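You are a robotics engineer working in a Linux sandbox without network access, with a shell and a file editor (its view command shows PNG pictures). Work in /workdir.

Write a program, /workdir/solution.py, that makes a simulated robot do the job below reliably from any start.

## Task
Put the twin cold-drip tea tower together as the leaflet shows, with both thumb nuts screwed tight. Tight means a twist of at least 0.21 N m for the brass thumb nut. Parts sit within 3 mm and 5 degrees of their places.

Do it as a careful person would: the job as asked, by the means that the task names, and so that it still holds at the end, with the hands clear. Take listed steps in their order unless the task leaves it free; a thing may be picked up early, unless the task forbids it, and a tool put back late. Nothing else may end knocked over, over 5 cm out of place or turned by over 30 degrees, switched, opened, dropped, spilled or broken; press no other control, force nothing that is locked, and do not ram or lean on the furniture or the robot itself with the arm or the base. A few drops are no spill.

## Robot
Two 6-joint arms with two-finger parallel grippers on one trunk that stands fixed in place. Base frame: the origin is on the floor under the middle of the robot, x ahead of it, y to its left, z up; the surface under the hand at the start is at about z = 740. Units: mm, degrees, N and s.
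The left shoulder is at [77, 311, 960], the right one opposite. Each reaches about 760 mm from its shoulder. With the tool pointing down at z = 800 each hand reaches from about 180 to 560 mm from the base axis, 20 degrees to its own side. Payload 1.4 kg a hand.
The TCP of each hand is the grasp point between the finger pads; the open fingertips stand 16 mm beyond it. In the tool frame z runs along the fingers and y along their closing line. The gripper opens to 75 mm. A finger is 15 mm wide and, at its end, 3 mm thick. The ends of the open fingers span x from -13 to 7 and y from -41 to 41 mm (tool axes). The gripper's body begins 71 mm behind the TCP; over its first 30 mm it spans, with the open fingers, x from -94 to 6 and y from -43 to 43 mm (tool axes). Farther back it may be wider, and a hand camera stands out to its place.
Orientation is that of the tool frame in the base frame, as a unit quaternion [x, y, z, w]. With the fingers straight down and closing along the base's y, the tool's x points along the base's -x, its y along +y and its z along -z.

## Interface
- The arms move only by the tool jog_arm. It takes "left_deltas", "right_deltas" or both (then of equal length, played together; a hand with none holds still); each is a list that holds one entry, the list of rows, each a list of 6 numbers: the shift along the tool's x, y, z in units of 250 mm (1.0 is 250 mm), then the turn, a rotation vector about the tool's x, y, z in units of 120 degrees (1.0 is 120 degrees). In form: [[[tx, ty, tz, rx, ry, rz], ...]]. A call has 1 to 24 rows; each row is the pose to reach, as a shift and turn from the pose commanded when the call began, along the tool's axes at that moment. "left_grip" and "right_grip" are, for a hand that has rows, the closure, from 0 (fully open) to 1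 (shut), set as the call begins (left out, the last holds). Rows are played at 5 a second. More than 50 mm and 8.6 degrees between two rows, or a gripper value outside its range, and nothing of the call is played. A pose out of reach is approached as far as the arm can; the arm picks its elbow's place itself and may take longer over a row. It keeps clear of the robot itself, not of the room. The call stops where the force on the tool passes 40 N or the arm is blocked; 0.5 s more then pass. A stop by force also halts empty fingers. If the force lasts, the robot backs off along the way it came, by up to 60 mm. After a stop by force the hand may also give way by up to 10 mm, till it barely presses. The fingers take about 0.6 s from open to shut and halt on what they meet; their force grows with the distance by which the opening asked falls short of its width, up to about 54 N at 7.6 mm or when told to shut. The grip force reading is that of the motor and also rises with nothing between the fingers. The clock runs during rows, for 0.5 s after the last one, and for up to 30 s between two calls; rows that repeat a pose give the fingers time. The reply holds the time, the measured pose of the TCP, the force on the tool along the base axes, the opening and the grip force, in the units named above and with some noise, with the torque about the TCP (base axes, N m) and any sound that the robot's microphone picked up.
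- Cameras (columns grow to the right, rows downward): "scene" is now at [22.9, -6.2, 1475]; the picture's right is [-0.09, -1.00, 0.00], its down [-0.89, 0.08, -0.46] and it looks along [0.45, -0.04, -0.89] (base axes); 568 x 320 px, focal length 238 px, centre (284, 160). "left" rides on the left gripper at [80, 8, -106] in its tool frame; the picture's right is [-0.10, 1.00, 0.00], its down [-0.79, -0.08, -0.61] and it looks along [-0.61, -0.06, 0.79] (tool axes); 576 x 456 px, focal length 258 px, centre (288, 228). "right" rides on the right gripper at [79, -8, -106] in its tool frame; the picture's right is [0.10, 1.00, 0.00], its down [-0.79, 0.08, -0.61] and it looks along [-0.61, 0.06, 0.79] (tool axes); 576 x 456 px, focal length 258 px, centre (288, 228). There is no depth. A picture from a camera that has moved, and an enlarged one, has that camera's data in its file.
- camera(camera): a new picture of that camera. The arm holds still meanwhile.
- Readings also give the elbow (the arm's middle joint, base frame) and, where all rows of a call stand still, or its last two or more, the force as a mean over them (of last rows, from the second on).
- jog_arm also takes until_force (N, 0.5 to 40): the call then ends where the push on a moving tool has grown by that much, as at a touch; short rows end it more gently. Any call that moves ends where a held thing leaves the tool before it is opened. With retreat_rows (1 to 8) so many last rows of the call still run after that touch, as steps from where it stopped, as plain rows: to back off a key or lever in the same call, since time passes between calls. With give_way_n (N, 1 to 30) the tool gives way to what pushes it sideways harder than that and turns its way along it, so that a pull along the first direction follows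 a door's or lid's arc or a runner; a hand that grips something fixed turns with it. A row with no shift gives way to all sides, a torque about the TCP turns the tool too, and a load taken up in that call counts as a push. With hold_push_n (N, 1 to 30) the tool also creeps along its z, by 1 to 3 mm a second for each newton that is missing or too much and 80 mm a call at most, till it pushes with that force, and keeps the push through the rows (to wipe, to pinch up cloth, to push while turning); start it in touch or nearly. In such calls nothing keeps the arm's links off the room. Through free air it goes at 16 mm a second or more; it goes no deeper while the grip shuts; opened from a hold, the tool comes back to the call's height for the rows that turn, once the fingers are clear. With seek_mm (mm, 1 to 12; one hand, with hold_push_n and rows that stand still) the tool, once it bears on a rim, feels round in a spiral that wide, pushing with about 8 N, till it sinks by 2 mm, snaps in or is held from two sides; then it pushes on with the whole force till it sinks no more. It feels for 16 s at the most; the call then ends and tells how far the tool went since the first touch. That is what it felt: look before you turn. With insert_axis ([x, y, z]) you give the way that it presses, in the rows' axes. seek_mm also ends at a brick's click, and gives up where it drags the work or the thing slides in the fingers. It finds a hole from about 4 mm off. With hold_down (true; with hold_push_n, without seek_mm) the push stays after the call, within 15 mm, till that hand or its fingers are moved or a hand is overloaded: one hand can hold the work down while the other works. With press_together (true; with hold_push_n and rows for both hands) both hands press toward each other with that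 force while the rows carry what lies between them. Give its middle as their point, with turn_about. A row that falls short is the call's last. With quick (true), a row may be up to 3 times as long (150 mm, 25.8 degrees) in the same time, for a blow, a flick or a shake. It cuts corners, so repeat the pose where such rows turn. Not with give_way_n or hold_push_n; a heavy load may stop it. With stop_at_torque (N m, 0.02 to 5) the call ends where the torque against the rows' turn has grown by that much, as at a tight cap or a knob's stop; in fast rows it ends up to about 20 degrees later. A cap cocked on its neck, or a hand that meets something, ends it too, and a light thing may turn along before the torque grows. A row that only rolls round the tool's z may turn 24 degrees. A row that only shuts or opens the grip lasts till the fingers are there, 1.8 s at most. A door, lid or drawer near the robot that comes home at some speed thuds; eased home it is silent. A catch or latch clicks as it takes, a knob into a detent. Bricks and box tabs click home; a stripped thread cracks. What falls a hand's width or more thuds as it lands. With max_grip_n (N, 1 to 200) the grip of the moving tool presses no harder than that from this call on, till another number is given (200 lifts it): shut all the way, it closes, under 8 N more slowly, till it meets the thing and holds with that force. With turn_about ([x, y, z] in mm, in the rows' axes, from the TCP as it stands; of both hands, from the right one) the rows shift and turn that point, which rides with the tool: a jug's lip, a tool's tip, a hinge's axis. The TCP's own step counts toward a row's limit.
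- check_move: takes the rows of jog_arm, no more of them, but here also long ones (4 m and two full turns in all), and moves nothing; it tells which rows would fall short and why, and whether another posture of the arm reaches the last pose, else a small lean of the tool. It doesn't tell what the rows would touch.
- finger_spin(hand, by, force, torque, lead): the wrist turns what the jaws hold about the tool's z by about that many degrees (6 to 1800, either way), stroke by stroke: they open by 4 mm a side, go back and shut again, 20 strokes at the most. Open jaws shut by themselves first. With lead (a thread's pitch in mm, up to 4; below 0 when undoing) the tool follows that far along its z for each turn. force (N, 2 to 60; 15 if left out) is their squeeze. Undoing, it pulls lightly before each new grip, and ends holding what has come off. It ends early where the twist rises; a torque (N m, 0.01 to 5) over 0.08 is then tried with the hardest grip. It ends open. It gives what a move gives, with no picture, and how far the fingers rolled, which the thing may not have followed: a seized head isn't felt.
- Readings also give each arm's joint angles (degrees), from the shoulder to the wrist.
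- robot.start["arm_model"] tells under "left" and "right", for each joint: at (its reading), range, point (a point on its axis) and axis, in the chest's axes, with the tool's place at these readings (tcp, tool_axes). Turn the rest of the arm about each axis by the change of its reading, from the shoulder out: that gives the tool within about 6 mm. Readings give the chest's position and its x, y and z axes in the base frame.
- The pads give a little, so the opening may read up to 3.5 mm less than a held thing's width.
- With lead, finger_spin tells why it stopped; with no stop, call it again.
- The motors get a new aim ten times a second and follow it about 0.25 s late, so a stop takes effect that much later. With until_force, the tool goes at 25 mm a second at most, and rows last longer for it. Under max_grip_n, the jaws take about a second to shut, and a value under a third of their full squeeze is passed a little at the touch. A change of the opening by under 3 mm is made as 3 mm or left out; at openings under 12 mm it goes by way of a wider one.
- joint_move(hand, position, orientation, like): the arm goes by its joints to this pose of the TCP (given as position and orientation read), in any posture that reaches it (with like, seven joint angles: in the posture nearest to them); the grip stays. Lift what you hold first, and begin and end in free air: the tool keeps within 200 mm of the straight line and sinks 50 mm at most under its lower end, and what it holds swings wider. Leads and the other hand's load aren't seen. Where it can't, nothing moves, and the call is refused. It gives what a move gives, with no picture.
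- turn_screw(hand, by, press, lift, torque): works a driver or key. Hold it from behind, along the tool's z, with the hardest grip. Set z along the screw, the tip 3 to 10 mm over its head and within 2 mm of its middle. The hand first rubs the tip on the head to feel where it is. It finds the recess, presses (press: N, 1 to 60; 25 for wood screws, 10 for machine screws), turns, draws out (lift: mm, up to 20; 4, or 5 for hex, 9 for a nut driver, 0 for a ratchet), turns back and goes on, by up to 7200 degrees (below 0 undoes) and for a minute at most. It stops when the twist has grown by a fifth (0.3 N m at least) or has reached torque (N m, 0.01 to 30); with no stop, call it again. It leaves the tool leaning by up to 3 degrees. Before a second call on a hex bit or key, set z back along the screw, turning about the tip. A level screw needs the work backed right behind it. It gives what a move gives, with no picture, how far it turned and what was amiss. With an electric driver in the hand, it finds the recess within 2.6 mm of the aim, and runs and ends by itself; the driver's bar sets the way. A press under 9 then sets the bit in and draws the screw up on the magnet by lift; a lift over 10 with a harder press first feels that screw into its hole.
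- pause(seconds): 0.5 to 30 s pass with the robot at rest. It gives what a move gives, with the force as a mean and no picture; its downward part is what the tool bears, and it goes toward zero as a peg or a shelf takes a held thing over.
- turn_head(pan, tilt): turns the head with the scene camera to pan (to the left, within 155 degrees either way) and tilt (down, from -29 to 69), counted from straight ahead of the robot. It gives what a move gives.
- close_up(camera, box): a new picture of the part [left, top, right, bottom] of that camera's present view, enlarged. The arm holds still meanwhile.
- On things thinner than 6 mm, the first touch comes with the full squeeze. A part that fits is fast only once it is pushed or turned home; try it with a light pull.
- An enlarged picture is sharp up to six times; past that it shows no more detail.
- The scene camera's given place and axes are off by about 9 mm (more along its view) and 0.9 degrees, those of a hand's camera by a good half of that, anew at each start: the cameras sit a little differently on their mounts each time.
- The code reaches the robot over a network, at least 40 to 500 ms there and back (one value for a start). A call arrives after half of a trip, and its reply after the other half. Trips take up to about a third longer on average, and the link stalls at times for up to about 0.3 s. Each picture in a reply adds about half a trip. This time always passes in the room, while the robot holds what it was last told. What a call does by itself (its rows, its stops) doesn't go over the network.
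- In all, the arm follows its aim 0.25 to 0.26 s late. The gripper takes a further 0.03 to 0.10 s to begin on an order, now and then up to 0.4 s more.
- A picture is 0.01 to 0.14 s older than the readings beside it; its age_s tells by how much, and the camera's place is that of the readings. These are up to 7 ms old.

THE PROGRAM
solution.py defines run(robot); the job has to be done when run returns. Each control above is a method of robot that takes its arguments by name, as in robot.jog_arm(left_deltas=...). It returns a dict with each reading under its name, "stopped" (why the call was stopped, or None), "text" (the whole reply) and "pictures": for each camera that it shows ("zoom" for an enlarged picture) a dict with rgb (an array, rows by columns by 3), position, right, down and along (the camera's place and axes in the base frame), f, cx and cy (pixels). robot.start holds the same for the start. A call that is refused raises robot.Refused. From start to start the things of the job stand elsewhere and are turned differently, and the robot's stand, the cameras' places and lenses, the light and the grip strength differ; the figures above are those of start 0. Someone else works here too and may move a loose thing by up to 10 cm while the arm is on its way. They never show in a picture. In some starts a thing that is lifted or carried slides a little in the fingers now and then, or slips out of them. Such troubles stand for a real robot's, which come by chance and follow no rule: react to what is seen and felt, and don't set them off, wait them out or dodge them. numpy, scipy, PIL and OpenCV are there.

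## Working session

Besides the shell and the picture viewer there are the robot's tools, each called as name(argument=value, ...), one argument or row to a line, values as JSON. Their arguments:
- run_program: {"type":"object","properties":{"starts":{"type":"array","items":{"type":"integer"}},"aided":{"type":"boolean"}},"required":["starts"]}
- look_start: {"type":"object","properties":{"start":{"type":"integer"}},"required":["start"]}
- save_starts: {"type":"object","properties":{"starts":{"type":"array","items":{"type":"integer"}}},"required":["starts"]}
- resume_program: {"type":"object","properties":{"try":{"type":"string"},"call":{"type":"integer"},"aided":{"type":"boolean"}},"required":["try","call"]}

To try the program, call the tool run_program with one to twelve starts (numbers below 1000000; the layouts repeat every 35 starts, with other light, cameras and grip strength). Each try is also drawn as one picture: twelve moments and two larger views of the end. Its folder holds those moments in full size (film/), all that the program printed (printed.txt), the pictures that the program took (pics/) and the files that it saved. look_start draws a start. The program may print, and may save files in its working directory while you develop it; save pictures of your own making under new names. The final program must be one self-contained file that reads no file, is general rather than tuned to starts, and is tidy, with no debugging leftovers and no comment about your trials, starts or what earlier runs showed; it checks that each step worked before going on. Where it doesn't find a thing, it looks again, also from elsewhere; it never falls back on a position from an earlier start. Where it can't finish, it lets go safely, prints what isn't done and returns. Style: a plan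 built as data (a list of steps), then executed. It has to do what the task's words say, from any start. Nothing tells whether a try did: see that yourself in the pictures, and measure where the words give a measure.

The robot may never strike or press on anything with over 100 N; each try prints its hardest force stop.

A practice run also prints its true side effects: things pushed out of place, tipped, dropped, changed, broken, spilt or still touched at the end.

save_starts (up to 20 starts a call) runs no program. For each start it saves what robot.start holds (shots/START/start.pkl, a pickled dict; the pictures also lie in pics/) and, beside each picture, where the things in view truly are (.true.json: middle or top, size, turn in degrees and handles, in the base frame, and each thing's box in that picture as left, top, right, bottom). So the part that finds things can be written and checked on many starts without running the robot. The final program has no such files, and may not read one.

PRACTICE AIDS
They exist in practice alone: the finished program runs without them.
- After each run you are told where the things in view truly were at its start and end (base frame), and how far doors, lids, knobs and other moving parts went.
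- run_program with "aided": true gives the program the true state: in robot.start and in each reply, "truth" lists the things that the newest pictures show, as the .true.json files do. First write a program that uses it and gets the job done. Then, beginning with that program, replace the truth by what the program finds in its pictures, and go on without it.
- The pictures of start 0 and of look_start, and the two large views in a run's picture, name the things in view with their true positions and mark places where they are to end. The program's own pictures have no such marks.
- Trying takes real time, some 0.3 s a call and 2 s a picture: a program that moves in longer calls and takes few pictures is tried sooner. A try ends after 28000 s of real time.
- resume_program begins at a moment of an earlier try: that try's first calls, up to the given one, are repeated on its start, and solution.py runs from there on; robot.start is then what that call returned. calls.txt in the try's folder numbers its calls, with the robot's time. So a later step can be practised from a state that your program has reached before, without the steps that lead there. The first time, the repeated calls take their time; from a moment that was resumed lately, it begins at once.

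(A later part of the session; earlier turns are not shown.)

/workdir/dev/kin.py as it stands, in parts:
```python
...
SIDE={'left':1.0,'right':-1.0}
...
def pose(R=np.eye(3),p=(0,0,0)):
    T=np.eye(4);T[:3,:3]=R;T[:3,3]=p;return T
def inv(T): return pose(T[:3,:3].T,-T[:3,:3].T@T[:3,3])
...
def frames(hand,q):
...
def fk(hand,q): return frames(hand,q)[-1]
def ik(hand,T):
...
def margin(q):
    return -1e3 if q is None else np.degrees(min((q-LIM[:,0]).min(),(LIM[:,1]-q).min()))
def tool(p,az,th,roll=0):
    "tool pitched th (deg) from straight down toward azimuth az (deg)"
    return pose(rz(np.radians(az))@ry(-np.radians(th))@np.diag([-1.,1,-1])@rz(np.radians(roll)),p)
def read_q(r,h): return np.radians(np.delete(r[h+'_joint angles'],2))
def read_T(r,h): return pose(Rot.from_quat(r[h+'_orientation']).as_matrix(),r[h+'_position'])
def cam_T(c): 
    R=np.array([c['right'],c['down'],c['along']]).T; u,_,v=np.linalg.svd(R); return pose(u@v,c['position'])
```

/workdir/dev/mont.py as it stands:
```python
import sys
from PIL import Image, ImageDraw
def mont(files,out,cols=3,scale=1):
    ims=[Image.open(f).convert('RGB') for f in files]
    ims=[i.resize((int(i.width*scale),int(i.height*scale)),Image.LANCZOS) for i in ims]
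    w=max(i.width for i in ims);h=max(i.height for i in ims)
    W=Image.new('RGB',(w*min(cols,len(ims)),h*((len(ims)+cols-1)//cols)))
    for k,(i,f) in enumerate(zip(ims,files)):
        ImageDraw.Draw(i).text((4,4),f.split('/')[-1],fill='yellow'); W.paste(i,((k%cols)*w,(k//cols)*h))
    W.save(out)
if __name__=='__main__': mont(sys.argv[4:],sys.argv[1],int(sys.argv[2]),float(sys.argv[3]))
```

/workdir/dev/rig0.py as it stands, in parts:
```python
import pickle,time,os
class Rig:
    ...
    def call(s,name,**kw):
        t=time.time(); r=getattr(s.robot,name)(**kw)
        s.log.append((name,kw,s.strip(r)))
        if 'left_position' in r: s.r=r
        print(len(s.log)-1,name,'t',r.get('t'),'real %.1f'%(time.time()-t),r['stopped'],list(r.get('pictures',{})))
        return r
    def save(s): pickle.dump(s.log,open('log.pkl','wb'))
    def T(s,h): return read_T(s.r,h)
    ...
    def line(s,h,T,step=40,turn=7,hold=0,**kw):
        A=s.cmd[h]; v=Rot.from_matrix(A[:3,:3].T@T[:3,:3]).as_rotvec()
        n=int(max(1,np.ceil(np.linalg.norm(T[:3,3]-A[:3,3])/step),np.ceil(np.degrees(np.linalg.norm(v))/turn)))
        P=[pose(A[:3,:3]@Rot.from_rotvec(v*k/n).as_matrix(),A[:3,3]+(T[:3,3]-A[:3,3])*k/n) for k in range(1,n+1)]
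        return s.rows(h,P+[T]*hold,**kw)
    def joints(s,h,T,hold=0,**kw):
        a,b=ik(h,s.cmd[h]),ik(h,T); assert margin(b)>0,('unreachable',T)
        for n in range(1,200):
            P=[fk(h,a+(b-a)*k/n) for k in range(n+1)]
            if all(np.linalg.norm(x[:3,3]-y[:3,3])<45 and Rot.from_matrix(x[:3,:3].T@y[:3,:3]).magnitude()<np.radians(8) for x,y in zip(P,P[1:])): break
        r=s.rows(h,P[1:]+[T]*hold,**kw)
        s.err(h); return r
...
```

View /tmp/a.png

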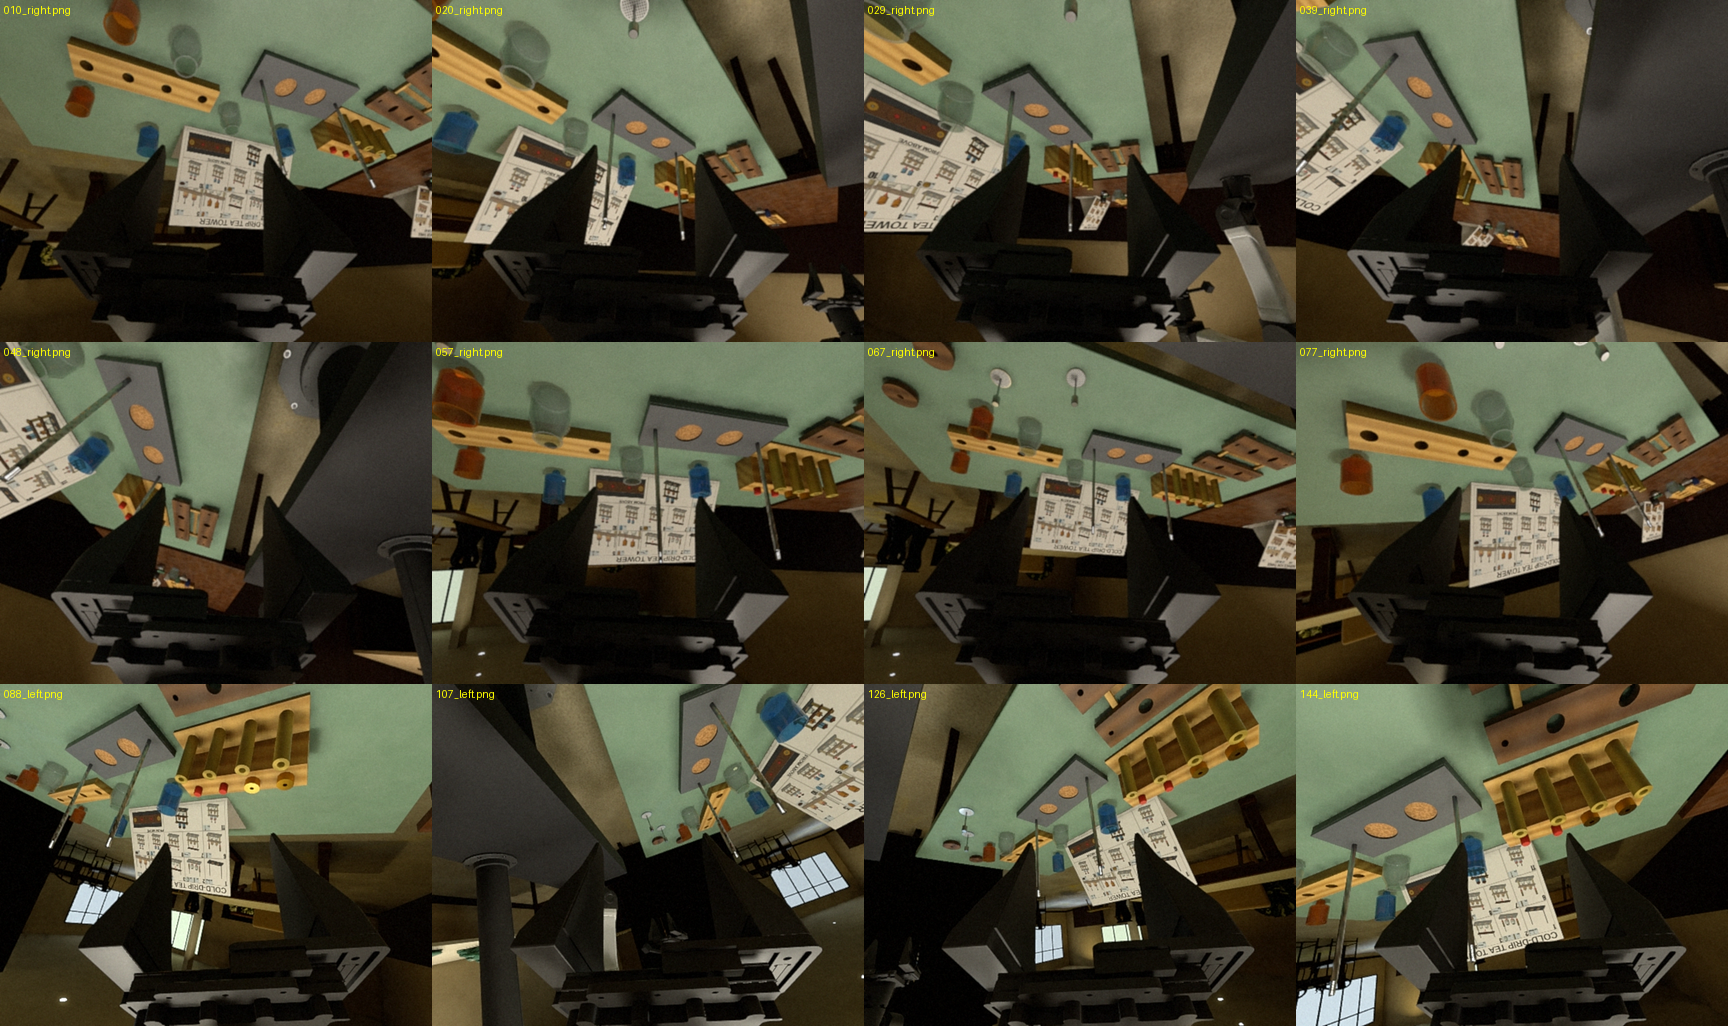

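```bash
cd /workdir; cat > dev/data.py <<'EOF'
import pickle,glob,json,os,sys
import numpy as np, cv2
sys.path.insert(0,'/workdir/dev')
from kin import *
def load(run):
    "pictures of a run, each with the readings that held when it was taken"
    log=pickle.load(open(f'{run}/log.pkl','rb'))
    files=sorted(f for f in glob.glob(f'{run}/pics/*.png') if not os.path.basename(f).startswith('000'))
    out=[];r=log[0][2];k=0;prev=r
    for i,(name,kw,rep) in enumerate(log[1:],1):
        if 'left_position' in rep: prev=r; r=rep
        if name in('camera','close_up'):
            c=dict(list(rep['pictures'].values())[0]); c.update(file=files[k],cam=kw['camera'],zoom=name=='close_up',r=r,prev=prev,call=i); k+=1
            out.append(c)
    return log,out
def img(c): return cv2.imread(c['file'])[:,:,::-1].copy()
EOF
cat > dev/sfm.py <<'EOF'
from data import *
from scipy.optimize import least_squares
from scipy.sparse import lil_matrix
run=sys.argv[1]
log,pics=load(run)
pics=[p for p in pics if p['cam']!='scene' and not p['zoom']]
sift=cv2.SIFT_create(contrastThreshold=0.015)
masks={}
for h in SIDE:
    S=np.array([cv2.cvtColor(img(p),cv2.COLOR_RGB2GRAY) for p in pics if p['cam']==h])
    m=(np.percentile(S,90,axis=0)<50).astype(np.uint8); m[:150]=0; m[330:]=1
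    masks[h]=255*(1-cv2.dilate(m,np.ones((9,9))))
for p in pics:
    g=cv2.cvtColor(img(p),cv2.COLOR_RGB2GRAY)
    kp,d=sift.detectAndCompute(g,masks[p['cam']])
    p['uv']=np.array([k.pt for k in kp])+0.25; p['d']=np.sqrt(d/d.sum(1,keepdims=True)); p['T']=cam_T(p)
    p['n']=(p['uv']-[p['cx'],p['cy']])/p['f']
bf=cv2.BFMatcher()
parent={}
def find(a):
    while parent.setdefault(a,a)!=a: parent[a]=parent[parent[a]]; a=parent[a]
    return a
for i in range(len(pics)):
  for j in range(i):
    a,b=pics[i],pics[j]
    if a['T'][:3,2]@b['T'][:3,2]<0.6: continue
    m=[x for x,y in bf.knnMatch(a['d'],b['d'],k=2) if x.distance<0.72*y.distance]
    if len(m)<15: continue
    A=a['n'][[x.queryIdx for x in m]];B=b['n'][[x.trainIdx for x in m]]
    E,ok=cv2.findEssentialMat(A,B,np.eye(3),cv2.RANSAC,0.999,0.8/258)
    if ok is None or ok.sum()<14: continue
    for x,o in zip(m,ok.ravel()):
        if o: parent[find((i,x.queryIdx))]=find((j,x.trainIdx))
tr={}
for a in list(parent): tr.setdefault(find(a),[]).append(a)
tracks=[t for t in tr.values() if len(t)>=3 and len({i for i,_ in t})==len(t)]
def tri(t,Ts):
    A=np.zeros((3,3));b=np.zeros(3)
    for i,k in t:
        d=Ts[i][:3,:3]@np.append(pics[i]['n'][k],1);d/=np.linalg.norm(d);M=np.eye(3)-np.outer(d,d);A+=M;b+=M@Ts[i][:3,3]
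    return np.linalg.solve(A+1e-9*np.eye(3),b),np.linalg.eigvalsh(A)[0]
Ts=[p['T'] for p in pics]
X=[];T2=[]
for t in tracks:
    x,e=tri(t,Ts)
    if e>0.01 and all((inv(Ts[i])@np.append(x,1))[2]>80 for i,_ in t) and np.linalg.norm(x-[400,0,800])<1500: X.append(x);T2.append(t)
X=np.array(X);print(len(X),'points')
ci=np.array([i for t in T2 for i,_ in t]);pi=np.array([n for n,t in enumerate(T2) for _ in t]);uv=np.array([pics[i]['n'][k] for t in T2 for i,k in t])
N=len(pics);R=np.array([T[:3,:3] for T in Ts]);P=np.array([T[:3,3] for T in Ts]);R0_=R.copy();P0=P.copy()
side=np.array([p['cam']=='left' for p in pics]).astype(int); K=np.zeros((2,4))
import scipy.sparse as sp, scipy.sparse.linalg as spl
def skew(v): 
    S=np.zeros(v.shape[:-1]+(3,3));S[...,0,1]=-v[...,2];S[...,0,2]=v[...,1];S[...,1,2]=-v[...,0];return S-np.swapaxes(S,-1,-2)
for it,sc in enumerate([30,30,20,20,10,10,5,5,3,3,2,2,1,1,1,.6,.6,.6,.5,.5,.5,.5,.5,.5]):
    v=np.einsum('nji,nj->ni',R[ci],X[pi]-P[ci]);n=v[:,:2]/v[:,2:];k=K[side[ci]];r2=(n**2).sum(1,keepdims=True)
    res=(n*(1+k[:,:1]+k[:,1:2]*r2)+k[:,2:]-uv)*258.5
    e=np.linalg.norm(res,axis=1);w=1/np.sqrt(1+(e/sc)**2)*(v[:,2]>30)/0.4
    D=np.zeros((len(v),2,3));D[:,0,0]=D[:,1,1]=1/v[:,2];D[:,:,2]=-n/v[:,2:];D*=258.5
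    JX=D@np.swapaxes(R[ci],1,2);Jr=D@skew(v)
    JK=np.zeros((len(v),2,4));JK[:,:,0]=n;JK[:,:,1]=n*r2;JK[:,0,2]=JK[:,1,3]=1;JK*=258.5
    J=np.concatenate([Jr,-JX,JX,JK],2)*w[:,None,None]
    cols=np.concatenate([ci[:,None]*6+np.arange(6),6*N+8+pi[:,None]*3+np.arange(3),6*N+side[ci][:,None]*4+np.arange(4)],1)
    J=sp.csr_matrix((J.ravel(),(np.repeat(np.arange(2*len(v)),13),np.repeat(cols,2,0).ravel())),shape=(2*len(v),6*N+8+3*len(X)))
    pw=np.concatenate([np.tile([1/.06]*3+[1/10]*3,N),np.full(8,1/(0.03 if it>12 else 1e-5)),np.full(3*len(X),1/300)])**2
    pr=np.concatenate([np.hstack([Rot.from_matrix(np.swapaxes(R0_,1,2)@R).as_rotvec(),P-P0]).ravel(),K.ravel(),np.zeros(3*len(X))])
    d=spl.spsolve((J.T@J+sp.diags(pw)).tocsc(),-J.T@(res*w[:,None]).ravel()-pw*pr,permc_spec='MMD_AT_PLUS_A')
    dc=d[:6*N].reshape(N,6);R=R@Rot.from_rotvec(dc[:,:3]).as_matrix();P=P+dc[:,3:];K+=d[6*N:6*N+8].reshape(2,4);X+=d[6*N+8:].reshape(-1,3)
print('median',np.median(e),'K',K.round(4),'obs per view',np.bincount(ci[e<1],minlength=N))
pickle.dump(dict(T=[pose(a,b) for a,b in zip(R,P)],X=X,K=K,n=np.bincount(ci[e<1],minlength=N),pics=[{k:v for k,v in p.items() if k not in('d','uv','n')} for p in pics]),open(f'{run}/sfm.pkl','wb'))
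EOF
time (python3 dev/sfm.py runs/005_start11 & python3 dev/sfm.py runs/005_start9; wait;  python3 dev/sfm.py runs/005_start17)
```

```text
1887 points
median 0.29651461089594516 K [[-0.0008 -0.0008  0.0017  0.0003]
 [-0.0021 -0.0009  0.0003  0.    ]] obs per view [219 153 230 221 144 177 200 219 224 148 160 198 179 180 273 310 127 275
 200 158 171 215 166 215 212 202 107  39 179 222 182 216 110  86  94  62
 126 109  67 187 120  39 137  84  82 132 157 121 145 156 152  84  81 173
 129  95 123 156 177  59  97  81 199  96]
1983 points
median 0.30015292130828203 K [[-0.0025 -0.0015  0.0001  0.0005]
 [-0.003  -0.0013  0.0002 -0.0004]] obs per view [159 229 194 184 159 188 189 180 180 111 155 204 149 181 161 139 180 105
 208 291 193 212 199 173 133 154 176 179 222  78 303 228 103 211 195 187
 144 171 158 182 129 209 166 180 132 128 118 185 122 201 150 191 139 163
 210 198 154 245 188  47 213 104 155 140]
1827 points
median 0.2653569589390822 K [[-0.0008 -0.0005  0.      0.0008]
 [-0.0003 -0.0005 -0.0005  0.0004]] obs per view [154 188 116 210 197 188 175 214 184 162 155 169 184 216 290  57  41 199
 140 145 180 125 180 150 193 173  79  96 119 125 161 222 114 162 145 131
 169 112 173 134 127 150 115 146 179 180 122 121  99 136 105 122 128 223
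 152  67 103 117 175 114 171 108 149  63]
real	2m38.432s
user	4m14.584s
sys	0m4.063s
```

```bash
cd /workdir; cat > dev/fit1.py <<'EOF'
from data import *
from scipy.optimize import least_squares
np.set_printoptions(precision=2,suppress=True,linewidth=170)
def ex(v): return pose(Rot.from_rotvec(np.radians(v[3:])).as_matrix(),v[:3])
def lg(T): return np.r_[T[:3,3],Rot.from_matrix(T[:3,:3]).as_rotvec(degrees=True)]
AX=[2,1,1,1,2,0]
MASS=[(1,1.47,(0,0,132)),(2,0.98,(122,0,54)),(3,0.47,(55,0,0)),(4,0.4,(35,0,0)),(5,0.7,(80,0,0))]
def grav(h,q):
    F=frames(h,q);s=SIDE[h];sg=[-s,1,1,1,s,-s];t=np.zeros(6)
    for j in range(6):
        for k,m,c in MASS:
            if k>=j: t[j]+=sg[j]*F[j][:3,AX[j]]@np.cross((F[k]@np.append(c,1))[:3]-F[j][:3,3],[0,0,-9.81*m])/1000
    return t
def getdata(run):
    S=pickle.load(open(f'{run}/sfm.pkl','rb'));D=[]
    for T,p,n in zip(S['T'],S['pics'],S['n']):
        h=p['cam'];q=ik(h,read_T(p['r'],h))
        if n>60: D.append(dict(h=h,q=q,T=T,Tr=p['T'],g=grav(h,q),dq=q-ik(h,read_T(p['prev'],h)),M=inv(fk(h,q))@p['T']))
    return D
if __name__=='__main__':
  for run in sys.argv[1:]:
    D=getdata(run)
    for h in SIDE:
        M=np.array([lg(inv(d['M'])@[e for e in D if e['h']==h][0]['M']) for d in D if d['h']==h]); print(run,h,'mount sd',M.std(0))
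        E=np.array([lg(inv(d['Tr'])@d['T']) for d in D if d['h']==h]); print('  raw err mean',E.mean(0),'sd',E.std(0))
    for feats in (['o'],['o','g'],['o','g','s'],['o','g','q'],['o','g','d'],['o','g','s','d','q']):
        n=6*len(feats)+6
        def res(x,raw=False):
            out=[]
            for d in D:
                a=x[7:7+n] if d['h']=='left' else x[7+n:]
                f={'o':np.ones(6),'g':d['g'],'s':np.tanh(d['g']/0.05),'q':d['q']-[0,0,1.57,1,1.57,0],'d':np.sign(d['dq'])}
                dq=sum(a[6+6*i:12+6*i]*f[k] for i,k in enumerate(feats))
                T=fk(d['h'],d['q']+np.radians(dq))@d['M']@ex(a[:6])
                S=d['T'].copy();S[:3,3]=(S[:3,3]-[400,0,800])*(1+x[6]/100);S=ex(x[:6])@S;S[:3,3]+=[400,0,800]
                out.append(lg(inv(T)@S))
            out=np.array(out)
            if raw: return out
            return np.r_[(out/[1,1,1,.15,.15,.15]).ravel(),x[:7]/50,x[7:]/np.tile(np.r_[4,4,4,.5,.5,.5,np.full(n-6,3)],2)]
        r=least_squares(res,np.zeros(7+2*n),loss='soft_l1',max_nfev=12)
        print(feats,'rms',res(r.x,True).std(0),'gauge',r.x[:7])
        if len(feats) in (2,5):
            for a in (r.x[7:7+n],r.x[7+n:]): print('    ',' '.join(k+str(a[6*i:6*i+6]) for i,k in enumerate(['m']+feats)))
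EOF
time python3 dev/fit1.py runs/005_start11 runs/005_start9
```

```text
runs/005_start11 left mount sd [0.43 0.22 0.19 0.05 0.05 0.04]
  raw err mean [-0.49 -2.38  0.71  2.41  0.44  1.21] sd [3.79 1.59 3.72 1.22 1.12 1.89]
runs/005_start11 right mount sd [0.51 0.28 0.34 0.04 0.05 0.05]
  raw err mean [ 0.28  1.88 -1.38 -0.48 -0.81 -0.81] sd [1.43 1.55 1.78 0.43 0.34 0.37]
['o'] rms [0.62 0.7  0.68 0.14 0.15 0.12] gauge [-10.15   9.68  -2.24   0.07   0.97   0.7    0.27]
['o', 'g'] rms [0.56 0.66 0.59 0.1  0.14 0.09] gauge [-11.13  10.27  -4.19   0.1    1.12   0.77   0.35]
     m[-3.01 -3.92  0.24 -0.14  0.36  0.56] o[-1.18  0.24 -0.35  3.71  1.24 -1.21] g[ 0.    0.04  0.05  0.29  1.31 -0.  ]
     m[ 2.18  1.8  -3.14  0.2  -0.58 -0.45] o[ 1.62  0.22 -0.62 -0.49  0.09  1.06] g[0.   0.06 0.08 0.1  0.15 0.  ]
['o', 'g', 's'] rms [0.83 0.69 0.8  0.12 0.14 0.1 ] gauge [-9.05  7.31 -1.87  0.    0.95  0.52  0.29]
['o', 'g', 'q'] rms [0.54 0.66 0.57 0.09 0.13 0.08] gauge [-11.02  10.26  -4.21   0.1    1.11   0.75   0.37]
['o', 'g', 'd'] rms [2.06 1.76 2.17 0.2  0.13 0.16] gauge [-1.06  0.65 -0.6  -0.27  0.22  0.02  0.2 ]
['o', 'g', 's', 'd', 'q'] rms [1.84 1.72 2.04 0.14 0.14 0.22] gauge [-0.84  0.5  -0.47 -0.33  0.25  0.02  0.23]
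     m[ 0.03  0.24  0.27 -0.06  0.14  0.87] o[-0.15  0.46  0.07  1.15  1.34 -0.69] g[-0.    0.06  0.01  0.12 -0.26  0.  ] s[ 0.    0.46  0.07  0.51  0.1  -0.  ] d[-0.11 -0.02  0.04 -0.03 -0.09 -0.04] q[-0.35 -0.3   0.06  0.35  0.38 -0.12]
     m[ 0.36  0.16 -0.32  0.12 -0.39 -0.57] o[ 0.39 -0.2  -0.25  0.27  0.7   0.52] g[ 0.    0.01 -0.16  0.23 -0.23  0.  ] s[ 0.    0.3  -0.25  0.12  0.08 -0.  ] d[-0.12  0.01 -0.03  0.01 -0.06 -0.1 ] q[ 0.1   0.15  0.62 -0.28  0.34  0.  ]
runs/005_start9 left mount sd [0.4  0.19 0.24 0.05 0.04 0.05]
  raw err mean [-0.77  0.65 -0.52 -1.45 -1.55  1.23] sd [3.76 2.49 2.38 0.66 0.61 1.01]
runs/005_start9 right mount sd [0.53 0.36 0.4  0.04 0.05 0.03]
  raw err mean [-2.   -0.35  0.85  0.54  1.02 -0.53] sd [2.4  2.85 2.97 0.62 0.38 0.38]
['o'] rms [0.77 0.64 0.47 0.14 0.15 0.13] gauge [ 13.05 -11.06  -0.49  -0.05  -1.12  -0.56   1.07]
['o', 'g'] rms [2.07 2.24 1.93 0.14 0.18 0.16] gauge [ 2.26 -1.28  0.31  0.31 -0.4  -0.13 -0.17]
     m[-0.87 -0.53 -0.98  0.06 -0.69  1.41] o[ 0.61 -0.66 -0.24 -1.38 -0.92  0.  ] g[-0.    0.07 -0.01  0.27  1.49 -0.  ]
     m[-0.38 -0.08  0.24 -0.08 -0.05 -0.44] o[-0.44 -0.08  0.22 -0.14 -1.09 -1.24] g[-0.    0.05  0.07  0.04  1.01  0.  ]
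['o', 'g', 's'] rms [2.03 2.24 1.92 0.13 0.18 0.16] gauge [ 2.27 -1.37  0.15  0.3  -0.39 -0.13 -0.17]
['o', 'g', 'q'] rms [1.98 2.25 1.82 0.15 0.17 0.24] gauge [ 1.05 -0.57  0.19  0.38 -0.25 -0.16 -0.2 ]
['o', 'g', 'd'] rms [1.59 1.51 1.32 0.12 0.12 0.12] gauge [ 5.08 -3.27  0.16  0.2  -0.52 -0.07  0.14]
['o', 'g', 's', 'd', 'q'] rms [1.39 1.29 1.02 0.11 0.1  0.15] gauge [ 5.01 -3.52  0.32  0.21 -0.48 -0.08  0.02]
     m[-1.2  -0.03 -1.38 -0.   -0.67  1.37] o[ 0.73  0.   -0.14 -0.66 -0.83  0.25] g[-0.   -0.05  0.03 -0.17  0.38 -0.  ] s[-0.    0.16 -0.14 -0.66  0.04 -0.  ] d[-0.12  0.02 -0.03  0.01 -0.04 -0.01] q[ 0.3   0.18 -0.73 -1.26 -0.42  0.16]
     m[-1.15  0.    0.87 -0.26 -0.38  0.03] o[-0.64  0.17  0.41  0.35 -1.09 -2.09] g[ 0.   -0.03 -0.04 -0.25  0.47  0.  ] s[-0.    0.17  0.41  0.11  0.04  0.  ] d[-0.17 -0.02 -0.03  0.   -0.01 -0.04] q[ 0.03 -0.2  -0.94 -1.11 -0.67  0.07]
real	0m53.431s
user	1m5.486s
sys	0m0.064s
```

```bash
cd /workdir; cat > dev/fit2.py <<'EOF'
from fit1 import *
def jac(h,q,T):
    F=frames(h,q);s=SIDE[h];sg=[-s,1,1,1,s,-s];J=np.zeros((6,6))
    for j in range(6):
        a=sg[j]*F[j][:3,AX[j]];J[:3,j]=T[:3,:3].T@np.cross(a,T[:3,3]-F[j][:3,3])*np.pi/180;J[3:,j]=T[:3,:3].T@a
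    return J
for run in sys.argv[1:]:
    D=getdata(run)
    for h in SIDE:
        Ms=[d['M'] for d in D if d['h']==h];M=Ms[0]@ex(np.mean([lg(inv(Ms[0])@m) for m in Ms],0))
        for d in D:
            if d['h']==h: d['M']=M; d['q']=ik(h,d['Tr']@inv(M))
    print(run)
    for feats in (['o'],['o','g'],['o','g','s'],['o','g','d'],['o','g','s','q']):
        n=6*len(feats)+6;x=np.zeros(7+2*n);sig=np.r_[np.full(7,50),np.tile(np.r_[4,4,4,.5,.5,.5,np.full(6,3),np.full(n-12,.5)],2)]
        for it in range(8):
            Js=[];rs=[]
            for d in D:
                o=7 if d['h']=='left' else 7+n;a=x[o:o+n]
                f={'o':np.ones(6),'g':d['g'],'s':np.tanh(d['g']/0.05),'q':d['q']-[0,0,1.57,1,1.57,0],'d':np.sign(d['dq'])}
                q=d['q']+np.radians(sum(a[6+6*i:12+6*i]*f[k] for i,k in enumerate(feats)))
                T=fk(d['h'],q)@d['M']@ex(a[:6])
                def G(x):
                    S=d['T'].copy();S[:3,3]=(S[:3,3]-[400,0,800])*(1+x[6]/100);S=ex(x[:6])@S;S[:3,3]+=[400,0,800];return lg(inv(T)@S)
                r=G(x);J=np.zeros((6,len(x)))
                for k in range(7): J[:,k]=-(G(x[:7]+np.eye(7)[k]*.01)-r)/.01
                J[:,o:o+6]=np.eye(6);Jq=jac(d['h'],q,T)
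                for i,k in enumerate(feats): J[:,o+6+6*i:o+12+6*i]=Jq*f[k]
                Js.append(J);rs.append(r)
            rs=np.array(rs);w=1/np.array([.5,.5,.5,.1,.1,.1]);w=w/np.sqrt(1+(rs*w/2)**2)
            A=(np.array(Js)*w[:,:,None]).reshape(-1,len(x));H=A.T@A+np.diag(sig**-2.);x+=np.linalg.solve(H,A.T@(rs*w).ravel()-x/sig**2)
        print(feats,'mad',1.48*np.median(abs(rs),0),'gauge',x[:7])
        if feats[-1] in 's':
            for a in (x[7:7+n],x[7+n:]): print('    ',' '.join(k+str(a[6*i:6*i+6]) for i,k in enumerate(['m']+feats)))
        if feats[-1] in 'd':
            for a in (x[7:7+n],x[7+n:]): print('    d',a[-6:])
EOF
time python3 dev/fit2.py runs/005_start11 runs/005_start9 runs/005_start17
```

```text
runs/005_start11
['o'] mad [0.52 0.52 0.56 0.09 0.16 0.12] gauge [-10.16   9.93  -2.09   0.08   0.97   0.71   0.26]
['o', 'g'] mad [0.4  0.48 0.54 0.08 0.16 0.07] gauge [-11.04  10.32  -4.     0.11   1.1    0.77   0.34]
['o', 'g', 's'] mad [0.43 0.49 0.47 0.07 0.14 0.08] gauge [-11.1   10.23  -4.08   0.1    1.11   0.76   0.35]
     m[-3.19 -3.83  0.1  -0.11  0.42  0.5 ] o[-1.18  0.23 -0.43  3.64  1.23 -1.29] g[0.   0.04 0.07 0.21 1.15 0.  ] s[ 0.    0.01 -0.01  0.09  0.02  0.  ]
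     m[ 2.12  2.   -3.29  0.19 -0.55 -0.48] o[ 1.63 -0.01 -0.3  -0.62  0.11  1.11] g[ 0.    0.05  0.03  0.11 -0.12  0.  ] s[ 0.    0.25 -0.01  0.1   0.08  0.  ]
['o', 'g', 'd'] mad [0.54 0.38 0.33 0.06 0.09 0.06] gauge [-10.92  10.52  -3.83   0.13   1.07   0.79   0.29]
    d [-0.13 -0.03  0.01 -0.01 -0.02 -0.02]
    d [-0.11 -0.01 -0.01 -0.02 -0.05 -0.07]
['o', 'g', 's', 'q'] mad [0.39 0.53 0.47 0.06 0.14 0.07] gauge [-11.14  10.25  -4.34   0.1    1.12   0.74   0.36]
runs/005_start9
['o'] mad [0.68 0.52 0.41 0.1  0.15 0.12] gauge [ 13.03 -11.05  -0.86  -0.05  -1.11  -0.55   1.07]
['o', 'g'] mad [0.55 0.48 0.49 0.06 0.17 0.09] gauge [ 12.04 -11.67  -3.01  -0.1   -0.91  -0.6    1.17]
['o', 'g', 's'] mad [0.57 0.49 0.46 0.06 0.17 0.09] gauge [ 12.06 -11.9   -3.07  -0.12  -0.9   -0.61   1.18]
     m[-2.95  0.27 -1.9  -0.02  0.09  0.24] o[ 1.25  0.38 -1.07 -2.91 -0.93 -1.13] g[ 0.    0.03  0.18  0.04  0.19 -0.  ] s[ 0.    0.14 -0.03 -0.07  0.1  -0.  ]
     m[-3.73 -0.38 -2.21 -0.21 -0.12 -0.02] o[-1.79 -0.08 -0.1  -0.37 -0.72 -2.62] g[ 0.    0.04  0.12  0.16  0.96 -0.  ] s[ 0.   -0.   -0.    0.21  0.06 -0.  ]
['o', 'g', 'd'] mad [0.46 0.37 0.41 0.05 0.06 0.06] gauge [ 12.02 -11.67  -2.65  -0.09  -0.91  -0.61   1.13]
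    d [-0.12  0.01 -0.   -0.01 -0.03 -0.07]
    d [-0.12 -0.01  0.   -0.01  0.01  0.  ]
['o', 'g', 's', 'q'] mad [0.53 0.45 0.42 0.06 0.13 0.07] gauge [ 12.11 -11.66  -3.09  -0.12  -0.91  -0.57   1.24]
runs/005_start17
['o'] mad [0.55 0.58 0.39 0.09 0.11 0.12] gauge [ 1.7   5.35  4.74 -0.24 -0.52  0.24 -0.85]
['o', 'g'] mad [0.49 0.46 0.4  0.07 0.13 0.08] gauge [ 1.17  5.34  2.8  -0.26 -0.42  0.26 -0.78]
['o', 'g', 's'] mad [0.49 0.48 0.41 0.08 0.1  0.08] gauge [ 1.09  5.22  2.76 -0.27 -0.41  0.26 -0.77]
     m[-1.01  0.4   2.4  -0.17  0.44  0.41] o[-1.36  0.02  0.99  0.14 -0.49 -0.62] g[ 0.    0.03 -0.11  0.33  0.2   0.  ] s[0.   0.   0.03 0.1  0.06 0.  ]
     m[ 1.86  1.32 -1.73 -0.14  0.15  0.12] o[ 2.08 -0.09 -0.45 -2.55  2.09  2.24] g[ 0.    0.05  0.08  0.19  0.36 -0.  ] s[ 0.   -0.   -0.01  0.09  0.06 -0.  ]
['o', 'g', 'd'] mad [0.49 0.44 0.43 0.06 0.06 0.06] gauge [ 1.11  5.31  3.08 -0.25 -0.4   0.24 -0.81]
    d [-0.09 -0.01 -0.   -0.03 -0.04 -0.02]
    d [-0.11 -0.01 -0.01 -0.01 -0.04 -0.03]
['o', 'g', 's', 'q'] mad [0.47 0.52 0.35 0.06 0.12 0.07] gauge [ 0.65  5.43  3.12 -0.28 -0.34  0.27 -0.95]
real	0m6.104s
user	0m8.617s
sys	0m0.040s
```

```bash
cd /workdir
cat > dev/e3.py <<'EOF'
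def ex(v): return pose(Rot.from_rotvec(np.radians(v[3:])).as_matrix(),v[:3])
CAL={'left':([-3.19,-3.83,.1,-.11,.42,.5],[-1.18,.5,-.1,3.9,1.23,-1.29]),'right':([2.12,2,-3.29,.19,-.55,-.48],[1.63,.4,-.1,-.4,.11,1.11])}
def run(robot):
    g=Rig(robot); rng=np.random.default_rng(5)
    M={h:inv(g.T(h))@cam_T(robot.start['pictures'][h])@ex(CAL[h][0]) for h in SIDE}
    park={'left':fk('left',np.radians([-100,-40,110,70,90,0])),'right':fk('right',np.radians([-100,-40,110,70,90,0]))}
    def cam(h,q): return fk(h,q+np.radians(CAL[h][1]))@M[h]
    def look(h,X,el,dist,size,azp=None):
        best=None;s=SIDE[h];X=np.array(X,float)
        for _ in range(6000):
            az=rng.uniform(-180,180) if azp is None else azp+rng.uniform(-10,10)
            e=np.radians(el+rng.uniform(-3,3));d=dist*rng.uniform(1,1.5)
            c=X+d*np.array([-np.cos(e)*np.cos(np.radians(az)),-np.cos(e)*np.sin(np.radians(az)),np.sin(e)])
            T=tool((0,0,0),az+rng.uniform(-20,20),90-37.6-np.degrees(e)+rng.uniform(12,25));T[:3,3]=c-T[:3,:3]@M[h][:3,3]
            q=ik(h,T);p=T[:3,3]
            if margin(q)<5 or min(p[2],c[2])<885 or min(p[0],c[0])<200 or min(s*p[1],s*c[1])<160 or p[0]>620: continue
            if best is None or d<best[0]: best=(d,T)
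        if best is None: print('no view',X,el); return
        g.joints(h,best[1],hold=2)
        v=inv(cam(h,read_q(g.r,h)))@np.append(X,1);u=v[:2]/v[2]*258.5+[288,228];k=max(size/2/v[2]*258.5,38)
        g.call('close_up',camera=h,box=[int(max(0,u[0]-k*1.26)),int(max(0,u[1]-k)),int(min(576,u[0]+k*1.26)),int(min(456,u[1]+k))])
    def scene(X,k):
        c=sc;v=inv(cam_T(c))@np.append(X,1);u=v[:2]/v[2]*c['f']+[284,160];k=k/v[2]*c['f']
        g.call('close_up',camera='scene',box=[int(max(0,u[0]-k*1.775)),int(max(0,u[1]-k)),int(min(568,u[0]+k*1.775)),int(min(320,u[1]+k))])
    try:
        for h in SIDE:
            T=g.cmd[h].copy(); T[2,3]=1010; g.line(h,T); g.joints(h,park[h])
        g.call('turn_head',pan=-5,tilt=59)
        sc=g.call('camera',camera='scene')['pictures']['scene']
        for X,size in (((469,-304,779),100),((451,-410,776),95),((359,-369,774),90),((744,-342,786),115),((337,-469,749),70),((653,-497,776),95)):
            for el in (24,60): look('right',X,el,190,size)
        look('right',(472,-17,754),35,300,170); look('right',(478,-127,985),0,150,60);look('right',(478,-127,990),35,150,50)
        g.joints('right',park['right'])
        for X,size,els in (((508,298,840),50,(25,65)),((565,236,830),50,(25,55)),((568,296,825),50,(25,55)),((535,268,800),200,(25,60)),((425,314,760),130,(30,70)),((381,317,750),220,(30,70))):
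            for el in els: look('left',X,el,170,size)
        look('left',(535,268,800),30,250,170,-90)
        g.joints('left',park['left'])
        for az,th,roll,gr in ((90,80,0,0),(90,80,90,0),(90,80,90,1),(90,80,-90,0),(0,10,0,0),(80,20,0,0)):
            T=tool((330,-60,1060) if th>50 else (300,-200,980),az,th,roll)
            if margin(ik('right',T))<1: print('skip',az,th,roll);continue
            g.joints('right',T,hold=2,right_grip=gr);scene((T@[-10,0,-75,1])[:3],135)
    finally: g.save()
EOF
sed -i "s/^import pickle,time,os/import pickle,time,os,builtins\n_f=open('out.txt','w')\ndef print(*a): builtins.print(*a,file=_f,flush=True)/" dev/rig0.py
cat dev/kin.py dev/rig0.py dev/e3.py > solution.py
```

```text
(no output)
```

run_program(
  starts=[11],
  aided=true,
)

```text
start 11: the program ran to its end; ended at 140 s after 65 calls; force stops 0; side effects: none; picture: runs/006_start11/film.png
truly, at the start (base frame, mm): slate tower base middle [472.0, -17.0, 872.0], turned 93.0 degrees; walnut shelf middle [336.0, 320.0, 758.0], turned -94.0 degrees; walnut shelf middle [425.0, 314.0, 758.0], turned -94.0 degrees; bamboo spacer middle [510.0, 358.0, 798.0], turned -92.0 degrees; bamboo spacer middle [505.0, 238.0, 798.0], turned -92.0 degrees; glass flask middle [595.0, -150.0, 779.0], turned 27.0 degrees; amber leaf chamber middle [451.0, -410.0, 776.0], turned 167.0 degrees; steel filter middle [359.0, -369.0, 774.0], turned -171.0 degrees; blue water tank middle [617.0, 42.0, 786.0], turned -75.0 degrees; walnut lid middle [337.0, -469.0, 749.0], turned -88.0 degrees; bamboo spacer middle [508.0, 298.0, 798.0], turned -92.0 degrees; bamboo spacer middle [503.0, 178.0, 798.0], turned -92.0 degrees; glass flask middle [469.0, -304.0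, 779.0], turned 23.0 degrees; amber leaf chamber middle [653.0, -497.0, 776.0], turned -156.0 degrees; steel filter middle [310.0, -233.0, 774.0], turned -118.0 degrees; blue water tank middle [744.0, -342.0, 786.0], turned 68.0 degrees
truly, at the end (base frame, mm): slate tower base middle [472.0, -17.0, 872.0], turned 93.0 degrees; walnut shelf middle [336.0, 320.0, 758.0], turned -94.0 degrees; walnut shelf middle [425.0, 314.0, 758.0], turned -94.0 degrees; bamboo spacer middle [510.0, 358.0, 798.0], turned -92.0 degrees; bamboo spacer middle [505.0, 238.0, 798.0], turned -92.0 degrees; glass flask middle [595.0, -150.0, 779.0], turned 27.0 degrees; amber leaf chamber middle [451.0, -410.0, 776.0], turned 167.0 degrees; steel filter middle [359.0, -369.0, 774.0], turned -171.0 degrees; blue water tank middle [617.0, 42.0, 786.0], turned -75.0 degrees; walnut lid middle [337.0, -469.0, 749.0], turned -88.0 degrees; bamboo spacer middle [508.0, 298.0, 798.0], turned -92.0 degrees; bamboo spacer middle [503.0, 178.0, 798.0], turned -92.0 degrees; glass flask middle [469.0, -304.0, 779.0], turned 23.0 degrees; steel filter middle [310.0, -233.0, 774.0], turned -118.0 degrees; blue water tank middle [744.0, -342.0, 786.0], turned 68.0 degrees; walnut lid middle [459.0, -569.0, 749.0], turned -82.0 degrees
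```

```bash
cd /workdir; d=$(ls -d runs/* | tail -1); echo $d; grep -v "None\|err" $d/out.txt; ls $d/pics/*zoom.png | wc -l; python3 dev/mont.py /tmp/a.png 4 0.8 $(ls $d/pics/*zoom.png | head -16);  python3 dev/mont.py /tmp/b.png 4 0.8 $(ls $d/pics/*zoom.png | sed -n '17,$p')
```

```text
runs/006_start11
no view [ 744. -342.  786.] 60
no view [ 337. -469.  749.] 24
no view [ 653. -497.  776.] 60
no view [425. 314. 760.] 30
no view [381. 317. 750.] 30
skip 90 80 -90
28
```

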